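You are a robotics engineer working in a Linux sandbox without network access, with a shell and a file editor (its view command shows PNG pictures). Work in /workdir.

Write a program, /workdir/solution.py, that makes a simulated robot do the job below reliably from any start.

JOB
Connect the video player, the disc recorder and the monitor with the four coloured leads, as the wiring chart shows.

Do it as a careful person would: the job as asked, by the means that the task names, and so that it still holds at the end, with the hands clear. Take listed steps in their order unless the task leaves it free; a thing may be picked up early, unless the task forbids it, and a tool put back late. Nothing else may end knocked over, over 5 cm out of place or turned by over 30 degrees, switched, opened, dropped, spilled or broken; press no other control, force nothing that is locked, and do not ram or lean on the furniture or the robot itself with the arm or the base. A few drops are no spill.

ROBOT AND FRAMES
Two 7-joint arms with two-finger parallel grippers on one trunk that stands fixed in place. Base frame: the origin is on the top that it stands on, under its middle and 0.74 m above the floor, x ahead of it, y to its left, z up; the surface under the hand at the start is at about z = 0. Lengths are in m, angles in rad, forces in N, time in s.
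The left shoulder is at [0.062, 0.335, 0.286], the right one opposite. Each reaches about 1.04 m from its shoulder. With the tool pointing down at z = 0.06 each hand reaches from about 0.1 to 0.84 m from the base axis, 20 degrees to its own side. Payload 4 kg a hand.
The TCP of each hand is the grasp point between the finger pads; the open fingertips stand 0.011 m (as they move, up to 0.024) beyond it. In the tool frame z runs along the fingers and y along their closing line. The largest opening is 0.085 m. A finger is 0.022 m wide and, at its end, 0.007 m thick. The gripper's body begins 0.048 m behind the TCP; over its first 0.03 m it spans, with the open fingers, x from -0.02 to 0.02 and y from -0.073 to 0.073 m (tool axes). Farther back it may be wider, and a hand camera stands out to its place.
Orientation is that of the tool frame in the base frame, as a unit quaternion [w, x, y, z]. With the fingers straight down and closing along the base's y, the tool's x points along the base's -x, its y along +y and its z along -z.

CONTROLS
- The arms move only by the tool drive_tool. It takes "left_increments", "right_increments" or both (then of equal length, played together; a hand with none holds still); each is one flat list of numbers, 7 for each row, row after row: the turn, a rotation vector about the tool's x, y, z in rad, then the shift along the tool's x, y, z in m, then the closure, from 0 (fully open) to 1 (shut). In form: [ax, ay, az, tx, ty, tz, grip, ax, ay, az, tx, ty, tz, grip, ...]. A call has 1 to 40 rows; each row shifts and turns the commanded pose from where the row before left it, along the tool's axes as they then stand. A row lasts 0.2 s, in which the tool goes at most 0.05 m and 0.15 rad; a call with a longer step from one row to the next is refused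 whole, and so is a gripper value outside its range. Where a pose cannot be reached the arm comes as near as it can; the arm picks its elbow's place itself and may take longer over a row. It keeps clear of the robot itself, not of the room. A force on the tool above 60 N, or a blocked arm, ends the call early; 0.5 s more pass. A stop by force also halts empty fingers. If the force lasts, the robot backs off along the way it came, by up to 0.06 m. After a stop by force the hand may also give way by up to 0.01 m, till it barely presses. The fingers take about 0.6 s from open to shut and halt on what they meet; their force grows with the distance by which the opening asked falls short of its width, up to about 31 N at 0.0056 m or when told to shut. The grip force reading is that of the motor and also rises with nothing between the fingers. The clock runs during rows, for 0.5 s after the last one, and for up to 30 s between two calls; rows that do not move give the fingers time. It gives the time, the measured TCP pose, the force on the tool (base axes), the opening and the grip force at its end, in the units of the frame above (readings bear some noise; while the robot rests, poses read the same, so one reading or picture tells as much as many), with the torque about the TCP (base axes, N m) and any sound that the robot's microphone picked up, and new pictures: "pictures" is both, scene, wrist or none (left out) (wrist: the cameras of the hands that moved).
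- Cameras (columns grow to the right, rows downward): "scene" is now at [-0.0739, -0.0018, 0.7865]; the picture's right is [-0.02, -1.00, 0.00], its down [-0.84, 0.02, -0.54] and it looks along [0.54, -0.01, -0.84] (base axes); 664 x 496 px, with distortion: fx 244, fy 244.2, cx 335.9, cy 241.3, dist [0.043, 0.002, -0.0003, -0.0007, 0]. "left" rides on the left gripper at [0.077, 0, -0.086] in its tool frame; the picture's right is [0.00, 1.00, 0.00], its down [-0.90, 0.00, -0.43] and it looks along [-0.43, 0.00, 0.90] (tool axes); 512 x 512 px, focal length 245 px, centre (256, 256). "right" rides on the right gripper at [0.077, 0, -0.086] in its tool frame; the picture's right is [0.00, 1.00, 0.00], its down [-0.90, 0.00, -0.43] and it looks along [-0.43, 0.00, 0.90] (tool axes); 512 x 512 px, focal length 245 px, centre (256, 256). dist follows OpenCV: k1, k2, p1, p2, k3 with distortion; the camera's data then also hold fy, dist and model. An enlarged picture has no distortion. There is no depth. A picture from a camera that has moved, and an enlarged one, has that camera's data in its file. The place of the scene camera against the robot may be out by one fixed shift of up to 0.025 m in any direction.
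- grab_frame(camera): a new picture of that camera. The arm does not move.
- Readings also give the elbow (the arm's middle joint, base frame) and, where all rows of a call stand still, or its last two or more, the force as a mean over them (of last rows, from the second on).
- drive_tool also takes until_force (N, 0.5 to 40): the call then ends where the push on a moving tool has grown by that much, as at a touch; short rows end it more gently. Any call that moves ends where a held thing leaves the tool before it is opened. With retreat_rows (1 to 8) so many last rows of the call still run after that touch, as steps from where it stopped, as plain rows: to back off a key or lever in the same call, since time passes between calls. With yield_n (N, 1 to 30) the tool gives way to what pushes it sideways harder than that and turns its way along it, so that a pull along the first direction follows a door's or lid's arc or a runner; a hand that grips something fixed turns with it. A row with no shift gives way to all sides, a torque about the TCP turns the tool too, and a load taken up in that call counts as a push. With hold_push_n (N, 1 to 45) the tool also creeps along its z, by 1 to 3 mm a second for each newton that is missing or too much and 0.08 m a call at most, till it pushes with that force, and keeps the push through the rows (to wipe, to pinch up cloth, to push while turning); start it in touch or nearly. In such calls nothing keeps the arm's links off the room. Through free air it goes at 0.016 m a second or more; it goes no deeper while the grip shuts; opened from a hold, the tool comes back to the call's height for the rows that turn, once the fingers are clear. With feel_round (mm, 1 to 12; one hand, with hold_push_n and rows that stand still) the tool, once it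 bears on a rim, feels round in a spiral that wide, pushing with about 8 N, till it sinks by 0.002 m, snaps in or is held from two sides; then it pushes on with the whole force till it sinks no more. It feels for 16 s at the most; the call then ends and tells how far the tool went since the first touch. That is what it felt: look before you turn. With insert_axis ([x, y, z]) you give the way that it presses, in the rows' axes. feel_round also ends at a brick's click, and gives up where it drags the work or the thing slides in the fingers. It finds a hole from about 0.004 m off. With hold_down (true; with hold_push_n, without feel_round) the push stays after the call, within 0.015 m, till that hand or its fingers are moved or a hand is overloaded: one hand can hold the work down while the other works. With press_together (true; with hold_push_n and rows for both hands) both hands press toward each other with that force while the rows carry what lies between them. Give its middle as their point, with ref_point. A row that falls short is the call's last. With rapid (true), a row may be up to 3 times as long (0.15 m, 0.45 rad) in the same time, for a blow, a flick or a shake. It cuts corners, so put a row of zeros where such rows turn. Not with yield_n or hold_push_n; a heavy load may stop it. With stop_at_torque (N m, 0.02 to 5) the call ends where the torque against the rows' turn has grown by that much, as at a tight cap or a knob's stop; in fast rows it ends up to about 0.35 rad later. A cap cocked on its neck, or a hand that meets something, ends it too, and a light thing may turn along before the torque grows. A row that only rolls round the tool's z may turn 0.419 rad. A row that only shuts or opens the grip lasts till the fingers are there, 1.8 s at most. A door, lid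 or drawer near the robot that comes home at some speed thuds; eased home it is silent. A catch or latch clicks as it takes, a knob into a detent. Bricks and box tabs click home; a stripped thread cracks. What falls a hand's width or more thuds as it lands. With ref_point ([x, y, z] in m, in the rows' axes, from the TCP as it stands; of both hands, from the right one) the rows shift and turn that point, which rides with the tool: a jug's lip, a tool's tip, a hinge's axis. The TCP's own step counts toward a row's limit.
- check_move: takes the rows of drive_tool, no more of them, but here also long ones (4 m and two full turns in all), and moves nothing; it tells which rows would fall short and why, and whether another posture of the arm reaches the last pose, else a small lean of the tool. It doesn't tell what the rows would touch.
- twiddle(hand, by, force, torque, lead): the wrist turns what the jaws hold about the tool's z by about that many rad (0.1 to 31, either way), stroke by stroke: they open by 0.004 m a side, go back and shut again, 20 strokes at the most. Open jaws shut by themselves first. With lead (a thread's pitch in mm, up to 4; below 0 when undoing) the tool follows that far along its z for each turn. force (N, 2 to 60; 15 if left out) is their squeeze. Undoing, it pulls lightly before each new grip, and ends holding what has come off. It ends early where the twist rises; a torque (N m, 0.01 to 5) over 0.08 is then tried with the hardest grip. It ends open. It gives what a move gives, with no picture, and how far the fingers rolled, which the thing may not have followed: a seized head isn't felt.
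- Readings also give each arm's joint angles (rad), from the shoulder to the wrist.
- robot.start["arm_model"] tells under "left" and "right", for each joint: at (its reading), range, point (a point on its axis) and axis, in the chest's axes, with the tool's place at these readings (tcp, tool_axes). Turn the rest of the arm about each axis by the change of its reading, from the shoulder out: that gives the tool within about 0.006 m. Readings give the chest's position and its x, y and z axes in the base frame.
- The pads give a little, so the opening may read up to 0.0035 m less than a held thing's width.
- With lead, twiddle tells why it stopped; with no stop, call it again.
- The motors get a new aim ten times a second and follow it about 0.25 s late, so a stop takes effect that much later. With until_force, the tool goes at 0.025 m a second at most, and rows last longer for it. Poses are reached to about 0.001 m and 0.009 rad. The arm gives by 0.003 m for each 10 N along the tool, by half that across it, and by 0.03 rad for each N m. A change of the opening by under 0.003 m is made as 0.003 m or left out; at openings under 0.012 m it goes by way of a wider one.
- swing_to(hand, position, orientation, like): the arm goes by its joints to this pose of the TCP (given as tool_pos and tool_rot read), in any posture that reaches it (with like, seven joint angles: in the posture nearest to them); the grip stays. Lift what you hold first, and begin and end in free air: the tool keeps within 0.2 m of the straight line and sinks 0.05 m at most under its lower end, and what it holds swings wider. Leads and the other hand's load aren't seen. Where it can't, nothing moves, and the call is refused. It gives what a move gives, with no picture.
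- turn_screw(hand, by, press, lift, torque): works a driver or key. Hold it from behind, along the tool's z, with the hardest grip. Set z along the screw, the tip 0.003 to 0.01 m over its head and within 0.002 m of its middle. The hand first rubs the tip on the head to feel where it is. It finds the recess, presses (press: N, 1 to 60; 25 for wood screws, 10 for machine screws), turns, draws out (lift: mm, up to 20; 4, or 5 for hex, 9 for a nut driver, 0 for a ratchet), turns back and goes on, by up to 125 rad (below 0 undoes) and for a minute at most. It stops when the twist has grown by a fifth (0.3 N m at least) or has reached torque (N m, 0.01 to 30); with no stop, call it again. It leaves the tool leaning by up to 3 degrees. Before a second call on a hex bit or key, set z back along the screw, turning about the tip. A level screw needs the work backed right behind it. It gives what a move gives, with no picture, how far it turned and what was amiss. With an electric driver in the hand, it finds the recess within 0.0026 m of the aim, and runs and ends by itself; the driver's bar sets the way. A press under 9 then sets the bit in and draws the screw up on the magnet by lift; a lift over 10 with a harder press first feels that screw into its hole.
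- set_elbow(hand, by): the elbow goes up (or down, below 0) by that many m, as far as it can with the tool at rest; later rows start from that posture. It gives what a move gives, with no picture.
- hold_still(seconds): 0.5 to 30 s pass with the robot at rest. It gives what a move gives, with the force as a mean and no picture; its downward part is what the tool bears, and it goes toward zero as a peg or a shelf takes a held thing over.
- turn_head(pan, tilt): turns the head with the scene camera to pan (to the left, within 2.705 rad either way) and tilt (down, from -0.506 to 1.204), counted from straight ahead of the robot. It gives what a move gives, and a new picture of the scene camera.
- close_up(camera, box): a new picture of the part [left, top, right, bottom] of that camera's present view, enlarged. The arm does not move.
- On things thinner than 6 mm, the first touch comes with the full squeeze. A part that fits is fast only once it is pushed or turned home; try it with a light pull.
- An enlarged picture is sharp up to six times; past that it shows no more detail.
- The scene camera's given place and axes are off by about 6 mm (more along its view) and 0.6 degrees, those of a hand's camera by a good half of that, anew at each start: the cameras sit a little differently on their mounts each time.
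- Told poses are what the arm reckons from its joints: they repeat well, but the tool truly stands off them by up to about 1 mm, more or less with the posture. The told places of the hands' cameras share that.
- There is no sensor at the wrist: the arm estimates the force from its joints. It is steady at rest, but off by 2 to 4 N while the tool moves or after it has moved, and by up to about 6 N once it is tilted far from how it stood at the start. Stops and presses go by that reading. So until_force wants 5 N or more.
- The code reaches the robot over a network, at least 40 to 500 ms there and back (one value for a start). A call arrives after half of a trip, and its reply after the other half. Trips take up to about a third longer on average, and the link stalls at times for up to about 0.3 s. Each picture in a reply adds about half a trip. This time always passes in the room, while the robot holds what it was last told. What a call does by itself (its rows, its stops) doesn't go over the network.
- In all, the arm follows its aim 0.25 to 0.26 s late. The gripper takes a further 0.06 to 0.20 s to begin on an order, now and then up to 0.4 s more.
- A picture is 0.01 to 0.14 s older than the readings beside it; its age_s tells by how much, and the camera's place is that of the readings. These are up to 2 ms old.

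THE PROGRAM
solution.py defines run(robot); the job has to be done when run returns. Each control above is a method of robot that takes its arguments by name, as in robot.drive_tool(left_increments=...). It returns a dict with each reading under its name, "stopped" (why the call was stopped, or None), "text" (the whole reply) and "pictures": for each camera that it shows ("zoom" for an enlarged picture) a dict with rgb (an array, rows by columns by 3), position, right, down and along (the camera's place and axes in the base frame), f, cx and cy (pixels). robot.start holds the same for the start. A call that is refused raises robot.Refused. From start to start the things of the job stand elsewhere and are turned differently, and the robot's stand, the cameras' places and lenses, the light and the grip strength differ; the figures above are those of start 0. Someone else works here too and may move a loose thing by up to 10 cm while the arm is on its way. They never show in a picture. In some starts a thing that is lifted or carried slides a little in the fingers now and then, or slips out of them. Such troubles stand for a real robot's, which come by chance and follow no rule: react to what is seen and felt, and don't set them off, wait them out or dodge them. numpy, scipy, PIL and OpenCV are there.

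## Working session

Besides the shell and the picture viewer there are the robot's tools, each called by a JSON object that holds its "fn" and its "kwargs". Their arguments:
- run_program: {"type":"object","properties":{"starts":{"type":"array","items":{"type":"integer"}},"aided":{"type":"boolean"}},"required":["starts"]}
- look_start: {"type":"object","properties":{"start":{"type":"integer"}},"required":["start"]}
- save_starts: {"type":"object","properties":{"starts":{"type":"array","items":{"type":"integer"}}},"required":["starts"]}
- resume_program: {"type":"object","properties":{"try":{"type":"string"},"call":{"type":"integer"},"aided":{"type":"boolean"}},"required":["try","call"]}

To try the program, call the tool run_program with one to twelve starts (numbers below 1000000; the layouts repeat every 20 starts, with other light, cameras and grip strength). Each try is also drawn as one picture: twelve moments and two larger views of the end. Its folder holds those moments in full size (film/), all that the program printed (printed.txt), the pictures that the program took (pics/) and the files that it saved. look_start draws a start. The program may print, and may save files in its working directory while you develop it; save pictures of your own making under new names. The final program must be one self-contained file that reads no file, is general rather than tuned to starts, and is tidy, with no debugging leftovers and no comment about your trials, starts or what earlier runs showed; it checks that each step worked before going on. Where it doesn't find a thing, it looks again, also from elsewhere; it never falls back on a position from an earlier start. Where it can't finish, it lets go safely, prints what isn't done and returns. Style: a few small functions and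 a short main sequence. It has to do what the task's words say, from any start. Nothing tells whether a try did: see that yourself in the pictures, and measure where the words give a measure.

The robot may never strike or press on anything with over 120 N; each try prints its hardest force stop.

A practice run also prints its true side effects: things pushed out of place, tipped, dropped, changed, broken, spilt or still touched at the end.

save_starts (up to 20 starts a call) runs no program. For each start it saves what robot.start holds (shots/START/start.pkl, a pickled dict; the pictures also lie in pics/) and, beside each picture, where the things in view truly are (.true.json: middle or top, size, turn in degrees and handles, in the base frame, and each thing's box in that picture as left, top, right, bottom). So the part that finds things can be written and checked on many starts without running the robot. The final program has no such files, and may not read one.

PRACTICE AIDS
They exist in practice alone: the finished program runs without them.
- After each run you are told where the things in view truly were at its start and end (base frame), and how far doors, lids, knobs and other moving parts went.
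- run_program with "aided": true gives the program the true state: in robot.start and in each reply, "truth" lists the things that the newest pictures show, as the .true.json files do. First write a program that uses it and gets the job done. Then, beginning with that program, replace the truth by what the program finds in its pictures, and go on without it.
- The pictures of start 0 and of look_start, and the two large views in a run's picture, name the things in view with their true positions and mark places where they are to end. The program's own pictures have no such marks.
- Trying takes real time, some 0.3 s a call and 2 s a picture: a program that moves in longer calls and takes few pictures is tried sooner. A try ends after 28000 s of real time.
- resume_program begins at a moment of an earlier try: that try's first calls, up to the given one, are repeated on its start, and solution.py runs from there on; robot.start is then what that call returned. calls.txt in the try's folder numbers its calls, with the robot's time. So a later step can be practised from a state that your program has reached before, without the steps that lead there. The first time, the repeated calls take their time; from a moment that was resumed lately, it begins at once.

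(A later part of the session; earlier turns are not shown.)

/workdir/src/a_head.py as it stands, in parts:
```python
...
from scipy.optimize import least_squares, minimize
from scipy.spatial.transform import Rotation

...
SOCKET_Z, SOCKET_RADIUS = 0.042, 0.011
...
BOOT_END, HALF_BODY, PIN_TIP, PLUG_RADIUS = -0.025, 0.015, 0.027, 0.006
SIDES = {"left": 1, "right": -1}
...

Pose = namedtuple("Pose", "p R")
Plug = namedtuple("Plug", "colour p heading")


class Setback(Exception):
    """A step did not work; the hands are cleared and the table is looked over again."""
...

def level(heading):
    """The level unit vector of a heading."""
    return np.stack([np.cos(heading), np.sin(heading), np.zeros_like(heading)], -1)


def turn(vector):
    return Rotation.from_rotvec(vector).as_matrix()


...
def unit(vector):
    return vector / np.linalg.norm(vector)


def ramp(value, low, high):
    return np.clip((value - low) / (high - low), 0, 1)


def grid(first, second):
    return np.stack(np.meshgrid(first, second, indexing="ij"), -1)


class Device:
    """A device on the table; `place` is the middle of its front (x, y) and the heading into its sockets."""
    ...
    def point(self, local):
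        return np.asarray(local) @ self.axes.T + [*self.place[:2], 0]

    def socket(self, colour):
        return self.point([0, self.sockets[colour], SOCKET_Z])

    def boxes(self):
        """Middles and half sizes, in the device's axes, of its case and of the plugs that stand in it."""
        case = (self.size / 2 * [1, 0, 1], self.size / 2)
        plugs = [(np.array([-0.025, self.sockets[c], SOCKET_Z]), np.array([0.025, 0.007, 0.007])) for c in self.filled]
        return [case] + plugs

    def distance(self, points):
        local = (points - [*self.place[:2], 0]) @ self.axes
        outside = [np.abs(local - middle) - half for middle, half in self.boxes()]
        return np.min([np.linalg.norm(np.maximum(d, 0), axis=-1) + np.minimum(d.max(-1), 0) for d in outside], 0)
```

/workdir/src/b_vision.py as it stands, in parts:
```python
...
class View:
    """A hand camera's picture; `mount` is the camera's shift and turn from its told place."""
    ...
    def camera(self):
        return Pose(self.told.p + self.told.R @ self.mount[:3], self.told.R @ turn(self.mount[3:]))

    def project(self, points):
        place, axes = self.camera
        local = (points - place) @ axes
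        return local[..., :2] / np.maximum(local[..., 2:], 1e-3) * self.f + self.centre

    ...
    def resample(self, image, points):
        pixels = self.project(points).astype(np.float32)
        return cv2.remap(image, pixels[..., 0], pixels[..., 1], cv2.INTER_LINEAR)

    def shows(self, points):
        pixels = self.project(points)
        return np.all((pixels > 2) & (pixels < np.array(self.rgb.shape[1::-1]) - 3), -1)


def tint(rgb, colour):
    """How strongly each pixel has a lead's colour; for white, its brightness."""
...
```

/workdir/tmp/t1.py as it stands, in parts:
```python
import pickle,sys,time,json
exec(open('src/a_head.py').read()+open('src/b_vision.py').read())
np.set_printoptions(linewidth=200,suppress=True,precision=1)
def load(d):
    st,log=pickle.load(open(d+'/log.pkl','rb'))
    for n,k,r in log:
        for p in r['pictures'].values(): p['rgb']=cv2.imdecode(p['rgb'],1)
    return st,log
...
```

```bash
cd /workdir; python - <<'E'
import pickle,numpy as np,json
st=pickle.load(open('shots/0/start.pkl','rb'))
m=st['arm_model']['left']
print({k:v for k,v in m.items() if k not in('at','range','point','axis')})
print([k for k in st])
st,log=pickle.load(open('runs/009_start0/log.pkl','rb'))
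print([ (n,list(r.keys())) for n,k,r in log[1:3]])
T=st['truth']; print(type(T)); T=T['things'] if isinstance(T,dict) else T
for t in T: print(json.dumps(t)[:260])
E
grep -v "^left\|^right" runs/008_start1/printed.txt | cut -c1-330 | head -20
```

```text
{'slides': [False, False, False, False, False, False, False], 'tcp': [0.3363, 0.1682, 0.1042], 'tool_axes': [[-1.0, -0.0016, -0.0003], [-0.0016, 1.0, -0.0004], [0.0003, -0.0004, -1.0]]}
['stopped', 'text', 'time_s', 'left_tool_pos', 'left_tool_rot', 'left_contact_force', 'left_torque', 'left_width', 'left_finger_force', 'left_joint angles', 'left_elbow', 'right_tool_pos', 'right_tool_rot', 'right_contact_force', 'right_torque', 'right_width', 'right_finger_force', 'right_joint angles', 'right_elbow', 'chest position', 'chest axes', 'head pan, tilt', 'pictures', 'arm_model']
[('swing_to', ['stopped', 'time_s', 'left_tool_pos', 'left_tool_rot', 'left_contact_force', 'left_torque', 'left_width', 'left_finger_force', 'left_joint angles', 'left_elbow', 'right_tool_pos', 'right_tool_rot', 'right_contact_force', 'right_torque', 'right_width', 'right_finger_force', 'right_joint angles', 'right_elbow', 'chest position', 'chest axes', 'head pan, tilt', 'truth', 'pictures']), ('grab_frame', ['stopped', 'taken', 'truth', 'pictures'])]
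<class 'list'>
{"name": "yellow lead", "centre": [0.397, 0.128, 0.003], "corners": [[0.422, -0.068, 0.006], [0.381, 0.326, 0.006], [0.381, 0.326, 0.006], [0.422, -0.068, 0.006]], "top_z": 0.006}
{"name": "yellow plug", "centre": [0.379, 0.35, 0.006], "size": [0.012, 0.012, 0.052], "yaw": 5.0, "tilt": 90, "foot_top_z": [-0.001, 0.013]}
{"name": "yellow plug", "centre": [0.427, -0.092, 0.006], "size": [0.012, 0.012, 0.052], "yaw": -169.0, "tilt": 90, "foot_top_z": [-0.001, 0.013]}
{"name": "white lead", "centre": [0.407, -0.053, 0.004], "corners": [[0.441, 0.13, 0.006], [0.441, 0.13, 0.006], [0.356, -0.24, 0.006], [0.356, -0.24, 0.006]], "top_z": 0.007}
{"name": "white plug", "centre": [0.433, 0.152, 0.006], "size": [0.012, 0.012, 0.052], "yaw": -162.0, "tilt": 90, "foot_top_z": [-0.001, 0.013]}
{"name": "white plug", "centre": [0.356, -0.264, 0.006], "size": [0.012, 0.012, 0.052], "yaw": 1.0, "tilt": 90, "foot_top_z": [-0.001, 0.013]}
{"name": "red lead", "centre": [0.369, -0.023, 0.003], "corners": [[0.409, -0.217, 0.006], [0.365, 0.173, 0.006], [0.365, 0.173, 0.006], [0.409, -0.217, 0.006]], "top_z": 0.006}
{"name": "red plug", "centre": [0.372, 0.196, 0.006], "size": [0.012, 0.012, 0.052], "yaw": -16.0, "tilt": 90, "foot_top_z": [-0.001, 0.013]}
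{"name": "red plug", "centre": [0.414, -0.24, 0.006], "size": [0.012, 0.012, 0.052], "yaw": -169.0, "tilt": 90, "foot_top_z": [-0.001, 0.013]}
{"name": "blue lead", "centre": [0.24, -0.124, 0.003], "corners": [[0.259, -0.322, 0.006], [0.218, 0.074, 0.006], [0.218, 0.074, 0.006], [0.259, -0.322, 0.006]], "top_z": 0.006}
{"name": "blue plug", "centre": [0.215, 0.098, 0.006], "size": [0.012, 0.012, 0.052], "yaw": 7.0, "tilt": 90, "foot_top_z": [-0.001, 0.013]}
{"name": "blue plug", "centre": [0.261, -0.346, 0.006], "size": [0.012, 0.012, 0.052], "yaw": -175.0, "tilt": 90, "foot_top_z": [-0.001, 0.013]}
{"name": "disc recorder", "centre": [0.585, -0.075, 0.055], "size": [0.27, 0.22, 0.109], "yaw": -90.0, "tilt": 0, "foot_top_z": [0.0, 0.109]}
{"name": "video monitor", "centre": [0.585, -0.344, 0.117], "size": [0.21, 0.22, 0.234], "yaw": -89.0, "tilt": 0, "foot_top_z": [0.0, 0.234]}
{"name": "video player", "centre": [0.585, 0.27, 0.05], "size": [0.36, 0.22, 0.099], "yaw": -90.0, "tilt": 0, "foot_top_z": [0.0, 0.099]}
yellow left [('yel', [0.369, 0.327, 0.006], 17.0), ('yel', [0.424, -0.111, 0.006], -177.0), ('whi', [0.371, 0.237, 0.006], 1.0), ('whi', [0.408, -0.205, 0.006], -175.0), ('red', [0.298, 0.333, 0.006], 1.0), ('red', [0.298, -0.112, 0.006], 179.0), ('blu', [0.189, 0.211, 0.006], 3.0), ('blu', [0.204, -0.234, 0.006], -179.0), ('vid
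   PUSH 23.8 stopped in row 10 (left hand): it sank and bears again, or is held from two sides; the commanded pose is now the measured one snap [0.0139, -0.0002, 0.0008] [-12.78, 0.42, 1.09] [('video player', [0.552, 0.272, 0.05])]
yellow right [('yel', [0.428, 0.236, 0.042], -92.0), ('yel', [0.427, -0.11, 0.006], -154.0), ('whi', [0.372, 0.237, 0.006], 4.0), ('whi', [0.409, -0.205, 0.006], -178.0), ('red', [0.298, 0.333, 0.006], 1.0), ('red', [0.298, -0.112, 0.006], 179.0), ('blu', [0.189, 0.211, 0.006], 3.0), ('blu', [0.204, -0.234, 0.006], -179.0), ('vi
not seen
white left [('yel', [0.428, 0.236, 0.042], -92.0), ('yel', [0.427, -0.11, 0.006], -154.0), ('whi', [0.372, 0.237, 0.006], 4.0), ('whi', [0.409, -0.205, 0.006], -178.0), ('red', [0.298, 0.333, 0.006], 1.0), ('red', [0.298, -0.112, 0.006], 179.0), ('blu', [0.189, 0.211, 0.006], 3.0), ('blu', [0.204, -0.234, 0.006], -179.0), ('vid'
   PUSH 58.3 None None [0.0019, -0.0013, 0.0001] [-8.26, 0.49, -1.52] [('video player', [0.541, 0.278, 0.05])]
white right [('yel', [0.415, 0.248, 0.042], -97.0), ('yel', [0.416, -0.091, 0.006], -141.0), ('whi', [0.373, 0.243, 0.006], -37.0), ('whi', [0.405, -0.177, 0.006], -161.0), ('red', [0.298, 0.333, 0.006], 1.0), ('red', [0.298, -0.112, 0.006], 179.0), ('blu', [0.189, 0.211, 0.006], 3.0), ('blu', [0.204, -0.234, 0.006], -179.0), ('
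not seen
red left [('yel', [0.415, 0.248, 0.042], -97.0), ('yel', [0.416, -0.091, 0.006], -141.0), ('whi', [0.373, 0.243, 0.006], -37.0), ('whi', [0.405, -0.177, 0.006], -161.0), ('red', [0.298, 0.333, 0.006], 1.0), ('red', [0.298, -0.112, 0.006], 179.0), ('blu', [0.189, 0.211, 0.006], 3.0), ('blu', [0.204, -0.234, 0.006], -179.0), ('vid
   PUSH 84.0 stopped in row 10 (left hand): it sank and bears again, or is held from two sides; the commanded pose is now the measured one snap [0.051, -0.0128, 0.0001] [-16.66, 0.8, 1.65] [('video player', [0.561, 0.277, 0.05])]
red right [('yel', [0.438, 0.236, 0.042], -90.0), ('yel', [0.417, -0.091, 0.006], -142.0), ('whi', [0.373, 0.243, 0.006], -37.0), ('whi', [0.405, -0.177, 0.006], -161.0), ('red', [0.44, 0.136, 0.042], -86.0), ('red', [0.308, -0.136, 0.006], -144.0), ('blu', [0.189, 0.212, 0.006], 4.0), ('blu', [0.205, -0.234, 0.006], 179.0), ('v
not seen
blue left [('yel', [0.438, 0.236, 0.042], -90.0), ('yel', [0.417, -0.091, 0.006], -142.0), ('whi', [0.373, 0.243, 0.006], -37.0), ('whi', [0.405, -0.177, 0.006], -161.0), ('red', [0.44, 0.136, 0.042], -86.0), ('red', [0.308, -0.136, 0.006], -144.0), ('blu', [0.189, 0.212, 0.006], 4.0), ('blu', [0.205, -0.234, 0.006], 179.0), ('v
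not seen
blue right [('yel', [0.438, 0.236, 0.042], -90.0), ('yel', [0.417, -0.091, 0.006], -142.0), ('whi', [0.373, 0.243, 0.006], -37.0), ('whi', [0.405, -0.177, 0.006], -161.0), ('red', [0.44, 0.136, 0.042], -86.0), ('red', [0.308, -0.136, 0.006], -144.0), ('blu', [0.189, 0.212, 0.006], 4.0), ('blu', [0.205, -0.234, 0.006], 179.0), ('
   PUSH 114.2 None None None [-0.62, -0.1, -0.46] [('video monitor', [0.55, -0.351, 0.117])]
```

```bash
cd /workdir; python - <<'E'
s=open('src/a_head.py').read()
s=s.replace('''Pose = namedtuple("Pose", "p R")
Plug = namedtuple("Plug", "colour p heading")


class Setback''','''FINGERTIP, OPENING = 0.0238, 0.022
# Balls round the nearly shut hand, its wrist and its camera: x, y, z and radius in the tool frame.
HAND = np.array([(0, side * y, z, radius) for side in (-1, 1)
                 for y, z, radius in ((0.010, 0.012, 0.012), (0.020, -0.022, 0.016), (0.043, -0.058, 0.020))]
                + [(0, 0, z, 0.045) for z in np.linspace(-0.11, -0.31, 5)]
                + [(0.082, 0, -0.1, 0.025), (0.06, 0.025, -0.155, 0.03), (0.06, -0.025, -0.155, 0.03)])
# Balls round the robot's mast and the feet of its arms, in the base frame.
TRUNK = np.array([(0, 0, z, 0.08 if z < 0.15 else 0.04) for z in np.arange(0, 0.8, 0.05)]
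                 + [(0.06, side * 0.33, z, 0.052) for side in (-1, 1) for z in np.arange(0, 0.31, 0.05)])


class Setback''')
s=s.replace('''def level(heading):''','''class Pose(namedtuple("Pose", "p R")):
    """A place and its axes (columns). A plug's pose has the middle of its body and x along its pin."""

    def __matmul__(self, other):
        return Pose(self.p + self.R @ other.p, self.R @ other.R)

    def __add__(self, shift):
        return Pose(self.p + shift, self.R)

    @property
    def inverse(self):
        return Pose(-self.p @ self.R, self.R.T)

    @property
    def heading(self):
        return np.arctan2(self.R[1, 0], self.R[0, 0])


def tool_axes(heading, tilt, roll=0.0):
    """Fingers down with the camera behind them; `tilt` leans the wrist back and `roll` to the right."""
    return Rotation.from_euler("ZXY", [heading, roll, -tilt]).as_matrix() @ np.diag([-1.0, 1.0, -1.0])


def fingertips_at(point, axes):
    return Pose(point - FINGERTIP * axes[:, 2], axes)


def level(heading):''')
s=s.replace('''    def boxes(self):
        """Middles and half sizes, in the device's axes, of its case and of the plugs that stand in it."""
        case = (self.size / 2 * [1, 0, 1], self.size / 2)
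        plugs = [(np.array([-0.025, self.sockets[c], SOCKET_Z]), np.array([0.025, 0.007, 0.007])) for c in self.filled]
        return [case] + plugs
''','''    def seat(self, colour, roll=0.0):
        """The pose of a plug that is home in a socket."""
        return Pose(self.socket(colour), self.axes) @ Pose(np.array([-HALF_BODY, 0, 0]), turn([roll, 0, 0]))

    def boxes(self):
        """Middles and half sizes, in the device's axes, of its case, what stands behind it, and its plugs."""
        case = (self.size / 2 * [1, 0, 1], self.size / 2)
        behind = ([self.size[0] + 0.25, 0, 0.14], [0.25, self.size[1] / 2 + 0.1, 0.14])
        plugs = [([-0.022, self.sockets[colour], SOCKET_Z], [0.022, 0.007, 0.007]) for colour in self.filled]
        return np.array([case, behind] + plugs)
''')
open('src/a_head.py','w').write(s)
E
cat > src/d_arm.py <<'E'
# ---------------------------------------------------------------- arms

class Arm:
    """One arm: its geometry, its readings and its plain moves."""

    def __init__(self, robot, name, readings):
        self.robot, self.name, self.side, self.readings = robot, name, SIDES[name], readings
        self.mount, self.opening = np.zeros(6), OPENING
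        model = robot.start["arm_model"][name]
        chest, axes = np.array(robot.start["chest position"]), np.array(robot.start["chest axes"])
        self.modelled, (self.low, self.high) = np.array(model["at"]), np.array(model["range"]).T
        self.pivots = model["point"] @ axes + chest
        self.hinges = np.array([unit(hinge) for hinge in model["axis"] @ axes])
        self.tool = Pose(model["tcp"] @ axes + chest, (model["tool_axes"] @ axes).T)
        self.seeds = np.random.default_rng(0).uniform(self.low, self.high, (160, 7))

    def reading(self, name):
        return np.array(self.readings[f"{self.name}_{name}"])

    @property
    def joints(self):
        return self.reading("joint angles")

    @property
    def pose(self):
        return Pose(self.reading("tool_pos"), Rotation.from_quat(np.roll(self.reading("tool_rot"), -1)).as_matrix())

    def forward(self, postures):
        """Tool poses, joint pivots and joint axes of an array of postures."""
        axes, shift, pivots, hinges = np.tile(np.eye(3), (len(postures), 1, 1)), 0, [], []
        for pivot, hinge, angles in zip(self.pivots, self.hinges, (postures - self.modelled).T):
            pivots.append(axes @ pivot + shift)
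            hinges.append(axes @ hinge)
            axes = axes @ turn(angles[:, None] * hinge)
            shift = pivots[-1] - axes @ pivot
        return Pose(shift, axes) @ self.tool, np.stack(pivots, 1), np.stack(hinges, 1)

    def solve(self, pose, postures, steps):
        """Bend each of the postures towards a tool pose; also tells which of them get there."""
        for _ in range(steps):
            tool, pivots, hinges = self.forward(postures)
            twist = Rotation.from_matrix(pose.R @ tool.R.transpose(0, 2, 1)).as_rotvec()
            error = np.hstack([pose.p - tool.p, 0.3 * twist])
            jacobian = np.concatenate([np.cross(hinges, tool.p[:, None] - pivots), 0.3 * hinges], 2)
            normal = jacobian.transpose(0, 2, 1) @ jacobian + 2e-4 * np.eye(6)
            change = (jacobian @ np.linalg.solve(normal, error[..., None]))[..., 0]
            change /= np.maximum(1, 2 * np.abs(change).max(1, keepdims=True))
            postures = np.clip(postures + change, self.low + 0.05, self.high - 0.05)
        return postures, np.linalg.norm(error, axis=1) < 1e-3

    def balls(self, postures):
        """Balls (x, y, z, radius) round the hand, the forearm and the upper arm in each posture."""
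        tool, pivots, _ = self.forward(np.atleast_2d(postures))
        hand = tool.p[:, None] + HAND[:, :3] @ tool.R.transpose(0, 2, 1)
        links = [pivots[:, a] + share * (pivots[:, b] - pivots[:, a])
                 for a, b, count in ((3, 5, 4), (3, 1, 5)) for share in np.linspace(0, 0.75, count)]
        centres = np.concatenate([hand, np.stack(links, 1)], 1)
        return np.insert(centres, 3, np.append(HAND[:, 3], [0.055] * len(links)), 2)

    def call(self, control, **arguments):
        try:
            reply = getattr(self.robot, control)(**arguments)
        except self.robot.Refused as refusal:
            raise Setback(f"{control} was refused: {refusal}")
        self.readings.update(reply)
        return reply

    def drive(self, steps, **options):
        """Play rows of turns and shifts, with the fingers at their set opening."""
        rows = [float(value) for step in steps for value in (*step, 1 - self.opening / 0.085)]
        return self.call("drive_tool", **{f"{self.name}_increments": rows}, **options)

    def move(self, goal, step=0.025, **options):
        """Take the tool straight to a pose; tells whether it got there."""
        way = self.pose.inverse @ goal
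        twist = Rotation.from_matrix(way.R).as_rotvec()
        count = int(min(40, 1 + max(np.linalg.norm(way.p) / step, np.linalg.norm(twist) / 0.12)))
        reply = self.drive([(*twist / count, *way.p @ turn(twist * row / count) / count) for row in range(count)],
                           **options)
        return not reply["stopped"] and np.linalg.norm(self.pose.p - goal.p) < 0.006

    def grip(self, opening):
        self.opening = opening
        self.drive(np.zeros((1, 6)))
        return float(self.reading("width"))

    def swing(self, posture, halvings=2):
        """Go to a posture by the joints, in shorter legs if the whole way is refused."""
        tool = self.forward(posture[None])[0]
        try:
            reply = self.call("swing_to", hand=self.name, position=tool.p[0].tolist(), like=posture.tolist(),
                              orientation=np.roll(Rotation.from_matrix(tool.R[0]).as_quat(), 1).tolist())
        except Setback:
            if not halvings:
                raise
            self.swing((self.joints + posture) / 2, halvings - 1)
            return self.swing(posture, halvings - 1)
        if reply["stopped"]:
            raise Setback(f"the {self.name} arm was stopped on its way: {reply['stopped']}")

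    def look(self, box=None):
        reply = self.call("close_up", camera=self.name, box=box) if box else self.call("grab_frame", camera=self.name)
        return View(reply["pictures"]["zoom" if box else self.name], self.name, self.mount)


E
cat > src/e_plan.py <<'E'
# ---------------------------------------------------------------- planning

def gaps(balls, others):
    """The gap from each ball to the nearest of some other balls."""
    centres = balls[..., :3].reshape(-1, 3)
    return (cdist(centres, others[:, :3]) - others[:, 3]).min(1).reshape(balls.shape[:-1]) - balls[..., 3]


def clearance(balls, devices, others=None):
    """The smallest gap from each set of balls to the devices, the trunk and, less a margin, another arm."""
    room = [device.distance(balls[..., :3]) - balls[..., 3] for device in devices] + [gaps(balls, TRUNK) - 0.01]
    if others is not None:
        room.append(gaps(balls, others) - 0.03)
    return np.min(room, 0).min(-1)


def hand_room(pose, devices):
    return clearance(np.insert(pose.p + HAND[:, :3] @ pose.R.T, 3, HAND[:, 3], 1), devices)


def postures_for(arm, poses, devices, others=None):
    """Costs and postures (option, pose, joint) in which an arm can run through poses that lie close together."""
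    chain, usable = [arm.seeds], True
    for pose in poses:
        postures, reached = arm.solve(pose, chain[-1], 30 if len(chain) == 1 else 8)
        usable &= reached & (len(chain) == 1 or np.abs(postures - chain[-1]).max(1) < 0.9)
        chain.append(postures)
    chain = np.stack(chain[1:], 1)[usable]
    if not len(chain):
        return np.zeros(0), chain
    balls = arm.balls(chain.reshape(-1, 7)).reshape(*chain.shape[:2], -1, 4)
    room = clearance(balls[:, :, 6:], devices, others).min(1)
    slack = np.minimum(chain - arm.low, arm.high - chain).min(1) * [1, 1, 1, 2, 1, 1, 1]
    stretch = chain[..., 3].min(1)
    elbow = balls[:, :, len(HAND), 2].min(1)
    cost = 6 * np.exp(-slack / 0.15).sum(1) + np.exp(-room / 0.015) + 3 * np.exp(-stretch / 0.3) - 4 * elbow
    usable = (room > 0.003) & (slack.min(1) > 0.12) & (elbow > 0.2)
    return cost[usable], chain[usable]


def travel(starts, goals):
    """The cost of the joints' way between each pair of postures."""
    return 0.4 * cdist(starts, goals, "chebyshev") + 0.25 * cdist(starts, goals)


def route(arm, start, goal, devices, others, tether=None):
    """Postures to swing through, keeping clear of everything and within a held lead's length; None if blocked."""
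    share = np.linspace(0, 1, 13)[:, None]
    middles = (start + goal) / 2 + np.random.default_rng(1).normal(size=(120, 7)) * [[[0]], [[0.2]], [[0.45]], [[0.8]]]
    for vias in (middles[0, :1], *np.clip(middles[1:], arm.low + 0.1, arm.high - 0.1)):
        vias = vias[:, None]
        ways = np.concatenate([start + share * (vias - start), vias + share * (goal - vias)], 1)
        balls = arm.balls(ways.reshape(-1, 7)).reshape(*ways.shape[:2], -1, 4)
        room = np.minimum(clearance(balls, devices, others), (balls[..., 2] - balls[..., 3]).min(-1) - 0.03)
        ramps = np.linspace(0, 0.1, ways.shape[1])
        clear = room >= np.minimum(0.03, np.minimum(room[0, 0] + ramps, room[0, -1] + ramps[::-1])) - 0.005
        if tether:
            anchor, length = tether
            span = np.linalg.norm(balls[:, :, 0, :3] - anchor, axis=-1)
            clear &= (span < max(length, span[0, 0] + 0.01)) & (balls[:, :, 0, 2] < 0.22)
        vias = vias[clear.all(1), 0]
        if len(vias):
            best = vias[np.argmin(travel(vias, [start, goal]).sum(1))]
            return [goal] if np.allclose(best, middles[0, 0]) else [best, goal]
    return None


E
sed -i 's/^from scipy.spatial.transform import Rotation/from scipy.spatial.distance import cdist\nfrom scipy.spatial.transform import Rotation/' src/a_head.py
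```

```text
(no output)
```

```bash
cd /workdir; cat > src/c_leads.py <<'E'
def hidden_pixels(view, devices, balls):
    """The pixels that show a device, the robot or the camera's own fingers rather than the table."""
    hidden = np.zeros(view.rgb.shape[:2], np.uint8)
    hidden[max(0, int(view.centre[1] + 0.08 * view.f)):] = 1
    cube = np.array(list(product(np.linspace(-1, 1, 6), repeat=3)))
    sphere = cube / np.linalg.norm(cube, axis=1, keepdims=True)
    solids = [device.point(middle + cube * (half + 0.003)) for device in devices for middle, half in device.boxes()]
    for points in solids + [ball[:3] + (ball[3] + 0.012) * sphere for ball in balls]:
        ahead = points[(points - view.camera.p) @ view.camera.R[:, 2] > 0.02]
        if len(ahead):
            cv2.fillConvexPoly(hidden, cv2.convexHull(view.project(ahead).astype(np.int32)), 1)
    return hidden


class LeadMap:
    """A plan of part of the table, drawn from pictures: how much each cell shows of each lead's colour."""

    def __init__(self, views, middle, half_size, step):
        self.corner, self.step = np.subtract(middle[:2], half_size), step
        cells = self.corner + grid(*[np.arange(0, 2 * half, step) for half in half_size])
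        points = np.insert(cells, 2, PLUG_RADIUS, -1)
        nearest = np.full(cells.shape[:2], np.inf)
        self.leads = {colour: np.zeros(cells.shape[:2], np.float32) for colour in CHART}
        for view, hidden in views:
            seen = view.shows(points) & (view.resample(hidden, points) == 0)
            distance = np.where(seen, np.linalg.norm(points - view.camera.p, axis=-1), np.inf)
            better, nearest = distance < nearest, np.minimum(distance, nearest)
            for colour, share in self.shares(view.resample(view.rgb, points), seen).items():
                self.leads[colour][better] = share[better]
        self.unseen = np.isinf(nearest)

    def shares(self, rgb, seen):
        def window(size):
            return np.ones((int(size / self.step) | 1,) * 2, np.uint8)

        r, g, b = np.moveaxis(rgb, -1, 0)
        excess = {"yellow": np.minimum(r, g) - b, "red": r - g - np.abs(g - b), "blue": b - r, "white": rgb.min(-1)}
        shares = {}
        for colour, value in excess.items():
            ground = cv2.GaussianBlur(value, (0, 0), 1)
            ground = cv2.erode(cv2.dilate(cv2.erode(np.where(seen, ground, 255), window(0.003)), window(0.003)), window(0.003))
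            ground = cv2.medianBlur(np.clip(value, 0, 255).astype(np.uint8), len(window(0.05))).astype(np.float32)
            rise = np.maximum(value - ground, 0) * seen
            least = 20 + (0.5 * ground if colour == "white" else 0.25 * rgb.max(-1))
            shares[colour] = rise / np.maximum(cv2.dilate(rise, window(0.008)), least)
        shares["white"] *= 1 - np.max([shares[colour] for colour in ("yellow", "red", "blue")], 0)
        return shares

    def at(self, image, points):
        cells = np.moveaxis((points[..., :2] - self.corner) / self.step, -1, 0)
        return map_coordinates(image, cells, order=1, mode="nearest")

    def points(self, colour, share=0.6):
        return self.corner + np.argwhere(self.leads[colour] > share) * self.step

    def plugs(self, colour):
        """Scores and poses of what looks like a loose plug of a colour, the likeliest first."""
        own = self.leads[colour]
        covered = np.max([self.leads[other] for other in CHART if other != colour] + [self.unseen], 0)
        thick = cv2.GaussianBlur(own, (0, 0), 0.003 / self.step)
        places = self.corner + np.argwhere(thick > 0.72) * self.step
        headings = np.arange(0, 2 * np.pi, 0.1)
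        axes = turn(headings[:, None] * UP)[:, :2, :2]
        score = 0
        for weight, along, across in PLUG_PATTERN:
            offsets = grid(along, across).reshape(-1, 2) @ axes.transpose(0, 2, 1)
            image = np.minimum(own + 0.7 * covered, 1)
            score = score + weight * self.at(image if weight > 0 else np.minimum(own + 0.3 * covered, 1), places[:, None, None] + offsets).mean(-1)
        found = []
        while len(places) and score.max() > 0.5:
            index, heading = np.unravel_index(np.argmax(score), score.shape)
            found.append((score.max(), Pose(np.append(places[index], PLUG_RADIUS), turn(headings[heading] * UP))))
            score[np.linalg.norm(places - places[index], axis=1) < 0.04] = 0
        return found


# Where a plug's colour is expected (weight above zero) and where not: weight, places along and across it.
PLUG_PATTERN = [(1.0, np.linspace(-0.014, 0.014, 6), [-0.0042, 0.0042]),
                (0.5, [-0.021, -0.027], [0.0]),
                (-0.5, np.linspace(-0.02, 0.015, 5), [-0.011, 0.011]),
                (-0.5, [0.021, 0.025], [-0.004, 0.004]),
                (-0.5, [0.033, 0.037], [-0.004, 0.0, 0.004])]


E
cat > tmp/t2.py <<'E'
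import pickle,sys,time,json,glob
exec(''.join(open(f).read() for f in sorted(glob.glob('src/[a-e]*.py'))))
np.set_printoptions(linewidth=200,suppress=True,precision=1)
def load(d):
    st,log=pickle.load(open(d+'/log.pkl','rb'))
    for n,k,r in log:
        for p in r['pictures'].values(): p['rgb']=cv2.imdecode(p['rgb'],1)
    return st,log
def true_devs(T):
    out={}
    for x in T:
        n=x['name'].split()[-1]
        if n in DEVICES:
            a=np.radians(x['yaw']+90); out[n]=np.array([*(np.array(x['centre'])-0.11*level(a))[:2],a])
    return out
class FakeRobot:
    def __init__(s,st): s.start=st
COL={'yellow':(0,255,255),'red':(0,0,255),'blue':(255,80,0),'white':(255,255,255)}
def draw(M,plugs=()):
    im=np.clip(sum(M.leads[c][...,None]*np.array(COL[c]) for c in COL)+M.unseen[...,None]*np.array([0,50,0]),0,255).astype(np.uint8)
    for sc,p in plugs:
        a=((p.p[:2]-M.corner)/M.step)[::-1]; b=((p.p[:2]+0.04*p.R[:2,0]-M.corner)/M.step)[::-1]
        cv2.arrowedLine(im,tuple(a.astype(int).tolist()),tuple(b.astype(int).tolist()),(0,255,0),1)
    return np.ascontiguousarray(im[::-1,::-1])
if __name__=='__main__':
  ims=[]
  for s in (0,6,8,9,13,14):
    st,log=load(f'runs/009_start{s}'); T=st['truth']
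    devs=[Device(n,p) for n,p in true_devs(T).items()]
    rd=dict(log[1][2]); arms={h:Arm(FakeRobot(st),h,rd) for h in SIDES}
    t=time.time(); views=[]
    for n,k,r in log[2:4]:
        for h,p in r['pictures'].items():
            v=View(p,h,np.zeros(6)); o=[a for a in arms.values() if a.name!=h][0]
            views.append((v,hidden_pixels(v,devs,np.vstack([TRUNK,o.balls(o.joints)[0],arms[h].balls(arms[h].joints)[0,len(HAND):]]))))
    M=LeadMap(views,(0.3,0),(0.28,0.62),0.0015); t1=time.time()-t
    P=[]
    for c in CHART:
        tp=[x for x in T if x['name']==c+' plug']; out=[]
        for sc,p in M.plugs(c):
            x=min(tp,key=lambda x:np.linalg.norm(x['centre']-p.p)); e=(p.p-x['centre'])@p.R
            out.append('%.2f(%.0f,%.0f,%.0f)'%(sc,e[0]*1e3,e[1]*1e3,(np.degrees(p.heading)-x['yaw'])%180-90)); P.append((sc,p))
        print(s,c,*out)
    print('%.1f %.1f'%(t1,time.time()-t)); ims.append(draw(M,P))
  cv2.imwrite('tmp/m0.png',np.vstack([np.hstack(ims[i:i+2]) for i in range(0,6,2)]))
E
python tmp/t2.py
```

```text
0 yellow 1.31(-2,2,-3) 1.27(-10,9,5)
0 white 1.29(2,3,1)
0 red 1.31(-9,6,5) 1.26(-3,3,-5)
0 blue 1.17(-9,5,6) 1.16(1,1,-5)
0.3 0.4
6 yellow 1.27(1,-1,-0) 1.24(-0,-4,-1)
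6 white 1.28(3,-1,-1) 1.19(1,-4,0)
6 red 1.38(-1,-2,6) 1.26(-3,-4,-8)
6 blue 1.24(-2,-3,4) 1.20(-5,-2,-3)
0.3 0.3
8 yellow 1.28(-6,-3,-4) 1.15(-0,3,1)
8 white 1.26(-4,-4,-5) 1.16(-2,2,4)
8 red 1.31(-6,-3,-5) 1.28(-1,1,0)
8 blue 1.17(0,-3,-1)
0.3 0.3
9 yellow 1.28(1,3,1) 1.18(8,7,-0)
9 white 1.26(1,2,2) 1.20(4,7,6)
9 red 1.23(-3,-0,-4)
9 blue 1.18(-2,0,-3) 1.18(9,7,3)
0.3 0.3
13 yellow 1.19(-6,3,4) 1.17(1,-3,-0)
13 white 1.22(0,-2,-2) 1.13(-9,2,2)
13 red 1.27(-8,4,3) 1.07(164,272,85)
13 blue 1.08(4,-4,-16) 0.90(-409,-122,-27)
0.3 0.3
14 yellow 1.23(-7,-2,-2) 1.22(-2,-1,3)
14 white 1.28(-8,2,-2) 1.21(-2,-2,3)
14 red 1.29(-7,-0,-5) 1.25(-0,-3,1) 0.96(-219,320,56)
14 blue 1.19(-7,1,0) 1.18(-1,-2,5)
0.3 0.3
```

View /workdir/tmp/m0.png

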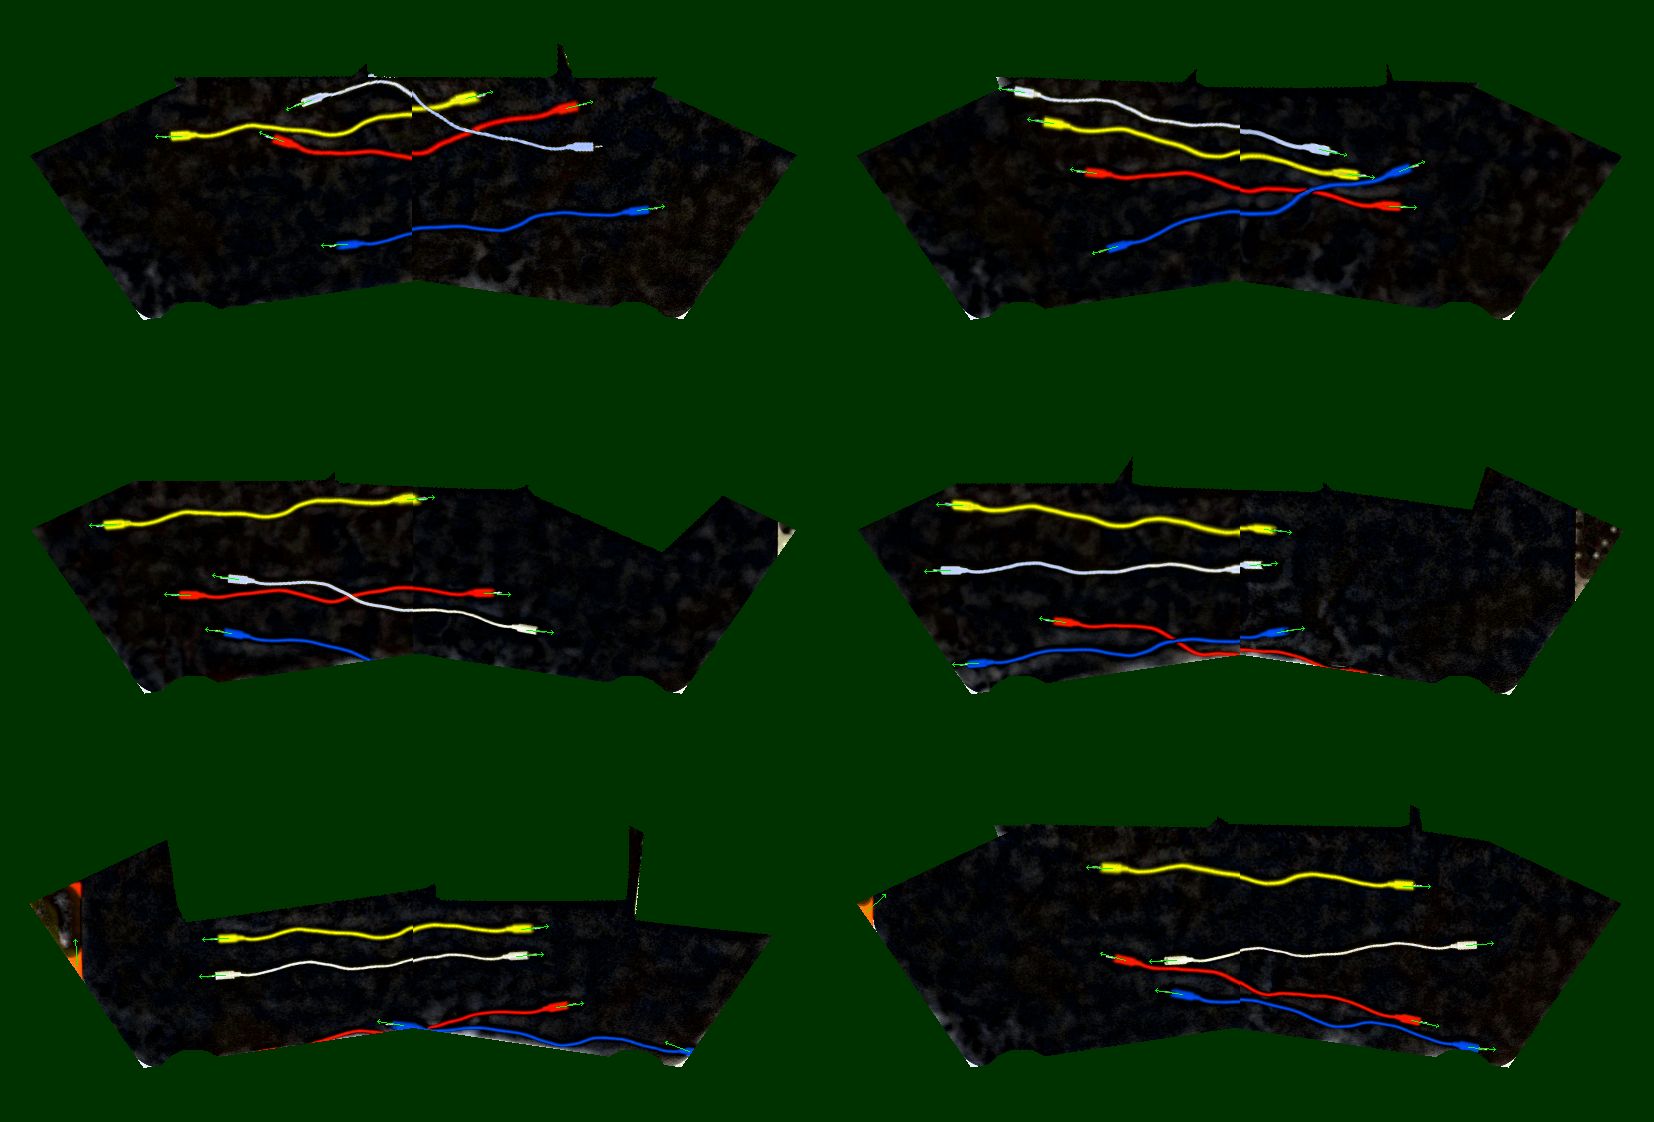

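```bash
cd /workdir; python - <<'E'
s=open('src/c_leads.py').read()
a=s.index('    def shares('); b=s.index('    def at(')
s=s[:a]+'''    def shares(self, rgb, seen):
        """Each colour's rise above the table, as a share of the highest rise close by."""
        wide, narrow = (int(size / self.step) | 1 for size in (0.05, 0.008))
        rgb = np.where(seen[..., None], rgb, np.median(rgb[seen], 0) if seen.any() else 0)
        table = cv2.medianBlur(np.clip(rgb, 0, 255).astype(np.uint8), wide).astype(np.float32)
        bright, shares = rgb.max(-1) + 20, {}
        for colour in CHART:
            if colour == "white":
                rise = (rgb - table).min(-1) * ramp(rgb.min(-1) / bright, 0.45, 0.6)
                least = 15 + 0.4 * table.min(-1)
            else:
                rise, least = tint(rgb, colour) * bright * ramp(tint(rgb, colour), 0.05, 0.2), 0.35 * bright
            shares[colour] = np.maximum(rise, 0) / np.maximum(cv2.dilate(rise, np.ones((narrow, narrow))), least)
        return shares

'''+s[b:]
s=s.replace('''            image = np.minimum(own + 0.7 * covered, 1)
            score = score + weight * self.at(image if weight > 0 else np.minimum(own + 0.3 * covered, 1), places[:, None, None] + offsets).mean(-1)
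''','''            image = np.minimum(own + 0.5 * covered, 1)
            score = score + weight * self.at(image, places[:, None, None] + offsets).mean(-1)
''')
s=s.replace('''                (-0.5, np.linspace(-0.02, 0.015, 5), [-0.011, 0.011]),
''','''                (-1.0, np.linspace(-0.03, 0.015, 6), [-0.012, 0.012]),
''')
open('src/c_leads.py','w').write(s)
E
python tmp/t2.py
```

```text
0 yellow 1.40(-2,2,-3) 1.36(-12,8,5)
0 white 1.37(-10,3,-2) 1.36(2,3,1)
0 red 1.28(-10,7,5) 1.23(-5,4,-5)
0 blue 1.19(-9,5,6) 1.17(1,1,-5)
0.4 0.5
6 yellow 1.26(-2,-4,-1) 1.26(1,-1,-0)
6 white 1.38(3,-1,-1) 1.24(-2,-3,0)
6 red 1.34(-1,-2,6) 1.20(-4,-4,-8)
6 blue 1.27(-4,-3,4) 1.23(-5,-2,-3)
0.4 0.5
8 yellow 1.32(-7,-3,-4) 1.17(-0,3,1)
8 white 1.33(-4,-4,-5) 1.16(-2,2,4)
8 red 1.25(-6,-3,-5) 1.23(-1,1,0)
8 blue 1.17(0,-3,-1)
0.4 0.5
9 yellow 1.32(1,3,1) 1.19(8,7,-0)
9 white 1.35(-1,2,-4) 1.24(4,7,6)
9 red 1.17(-3,-0,-4)
9 blue 1.19(8,7,3) 1.18(-2,0,-3)
0.4 0.4
13 yellow 1.19(-6,3,4) 1.18(1,-3,-0)
13 white 1.24(0,-2,-2) 1.15(-9,2,2)
13 red 1.22(-8,4,3) 0.79(-292,-140,-63) 0.65(-247,298,-0) 0.59(-174,304,17)
13 blue 0.90(4,-4,-16) 0.57(-414,-81,-22)
0.4 0.6
14 yellow 1.26(-7,-2,-2) 1.21(-2,-1,3)
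14 white 1.23(-2,-2,3) 1.19(-8,2,-2)
14 red 1.21(-7,-0,-5) 1.17(1,-2,1) 0.72(-286,-257,-41)
14 blue 1.21(-7,1,0) 1.02(-1,-2,5)
0.4 0.4
```

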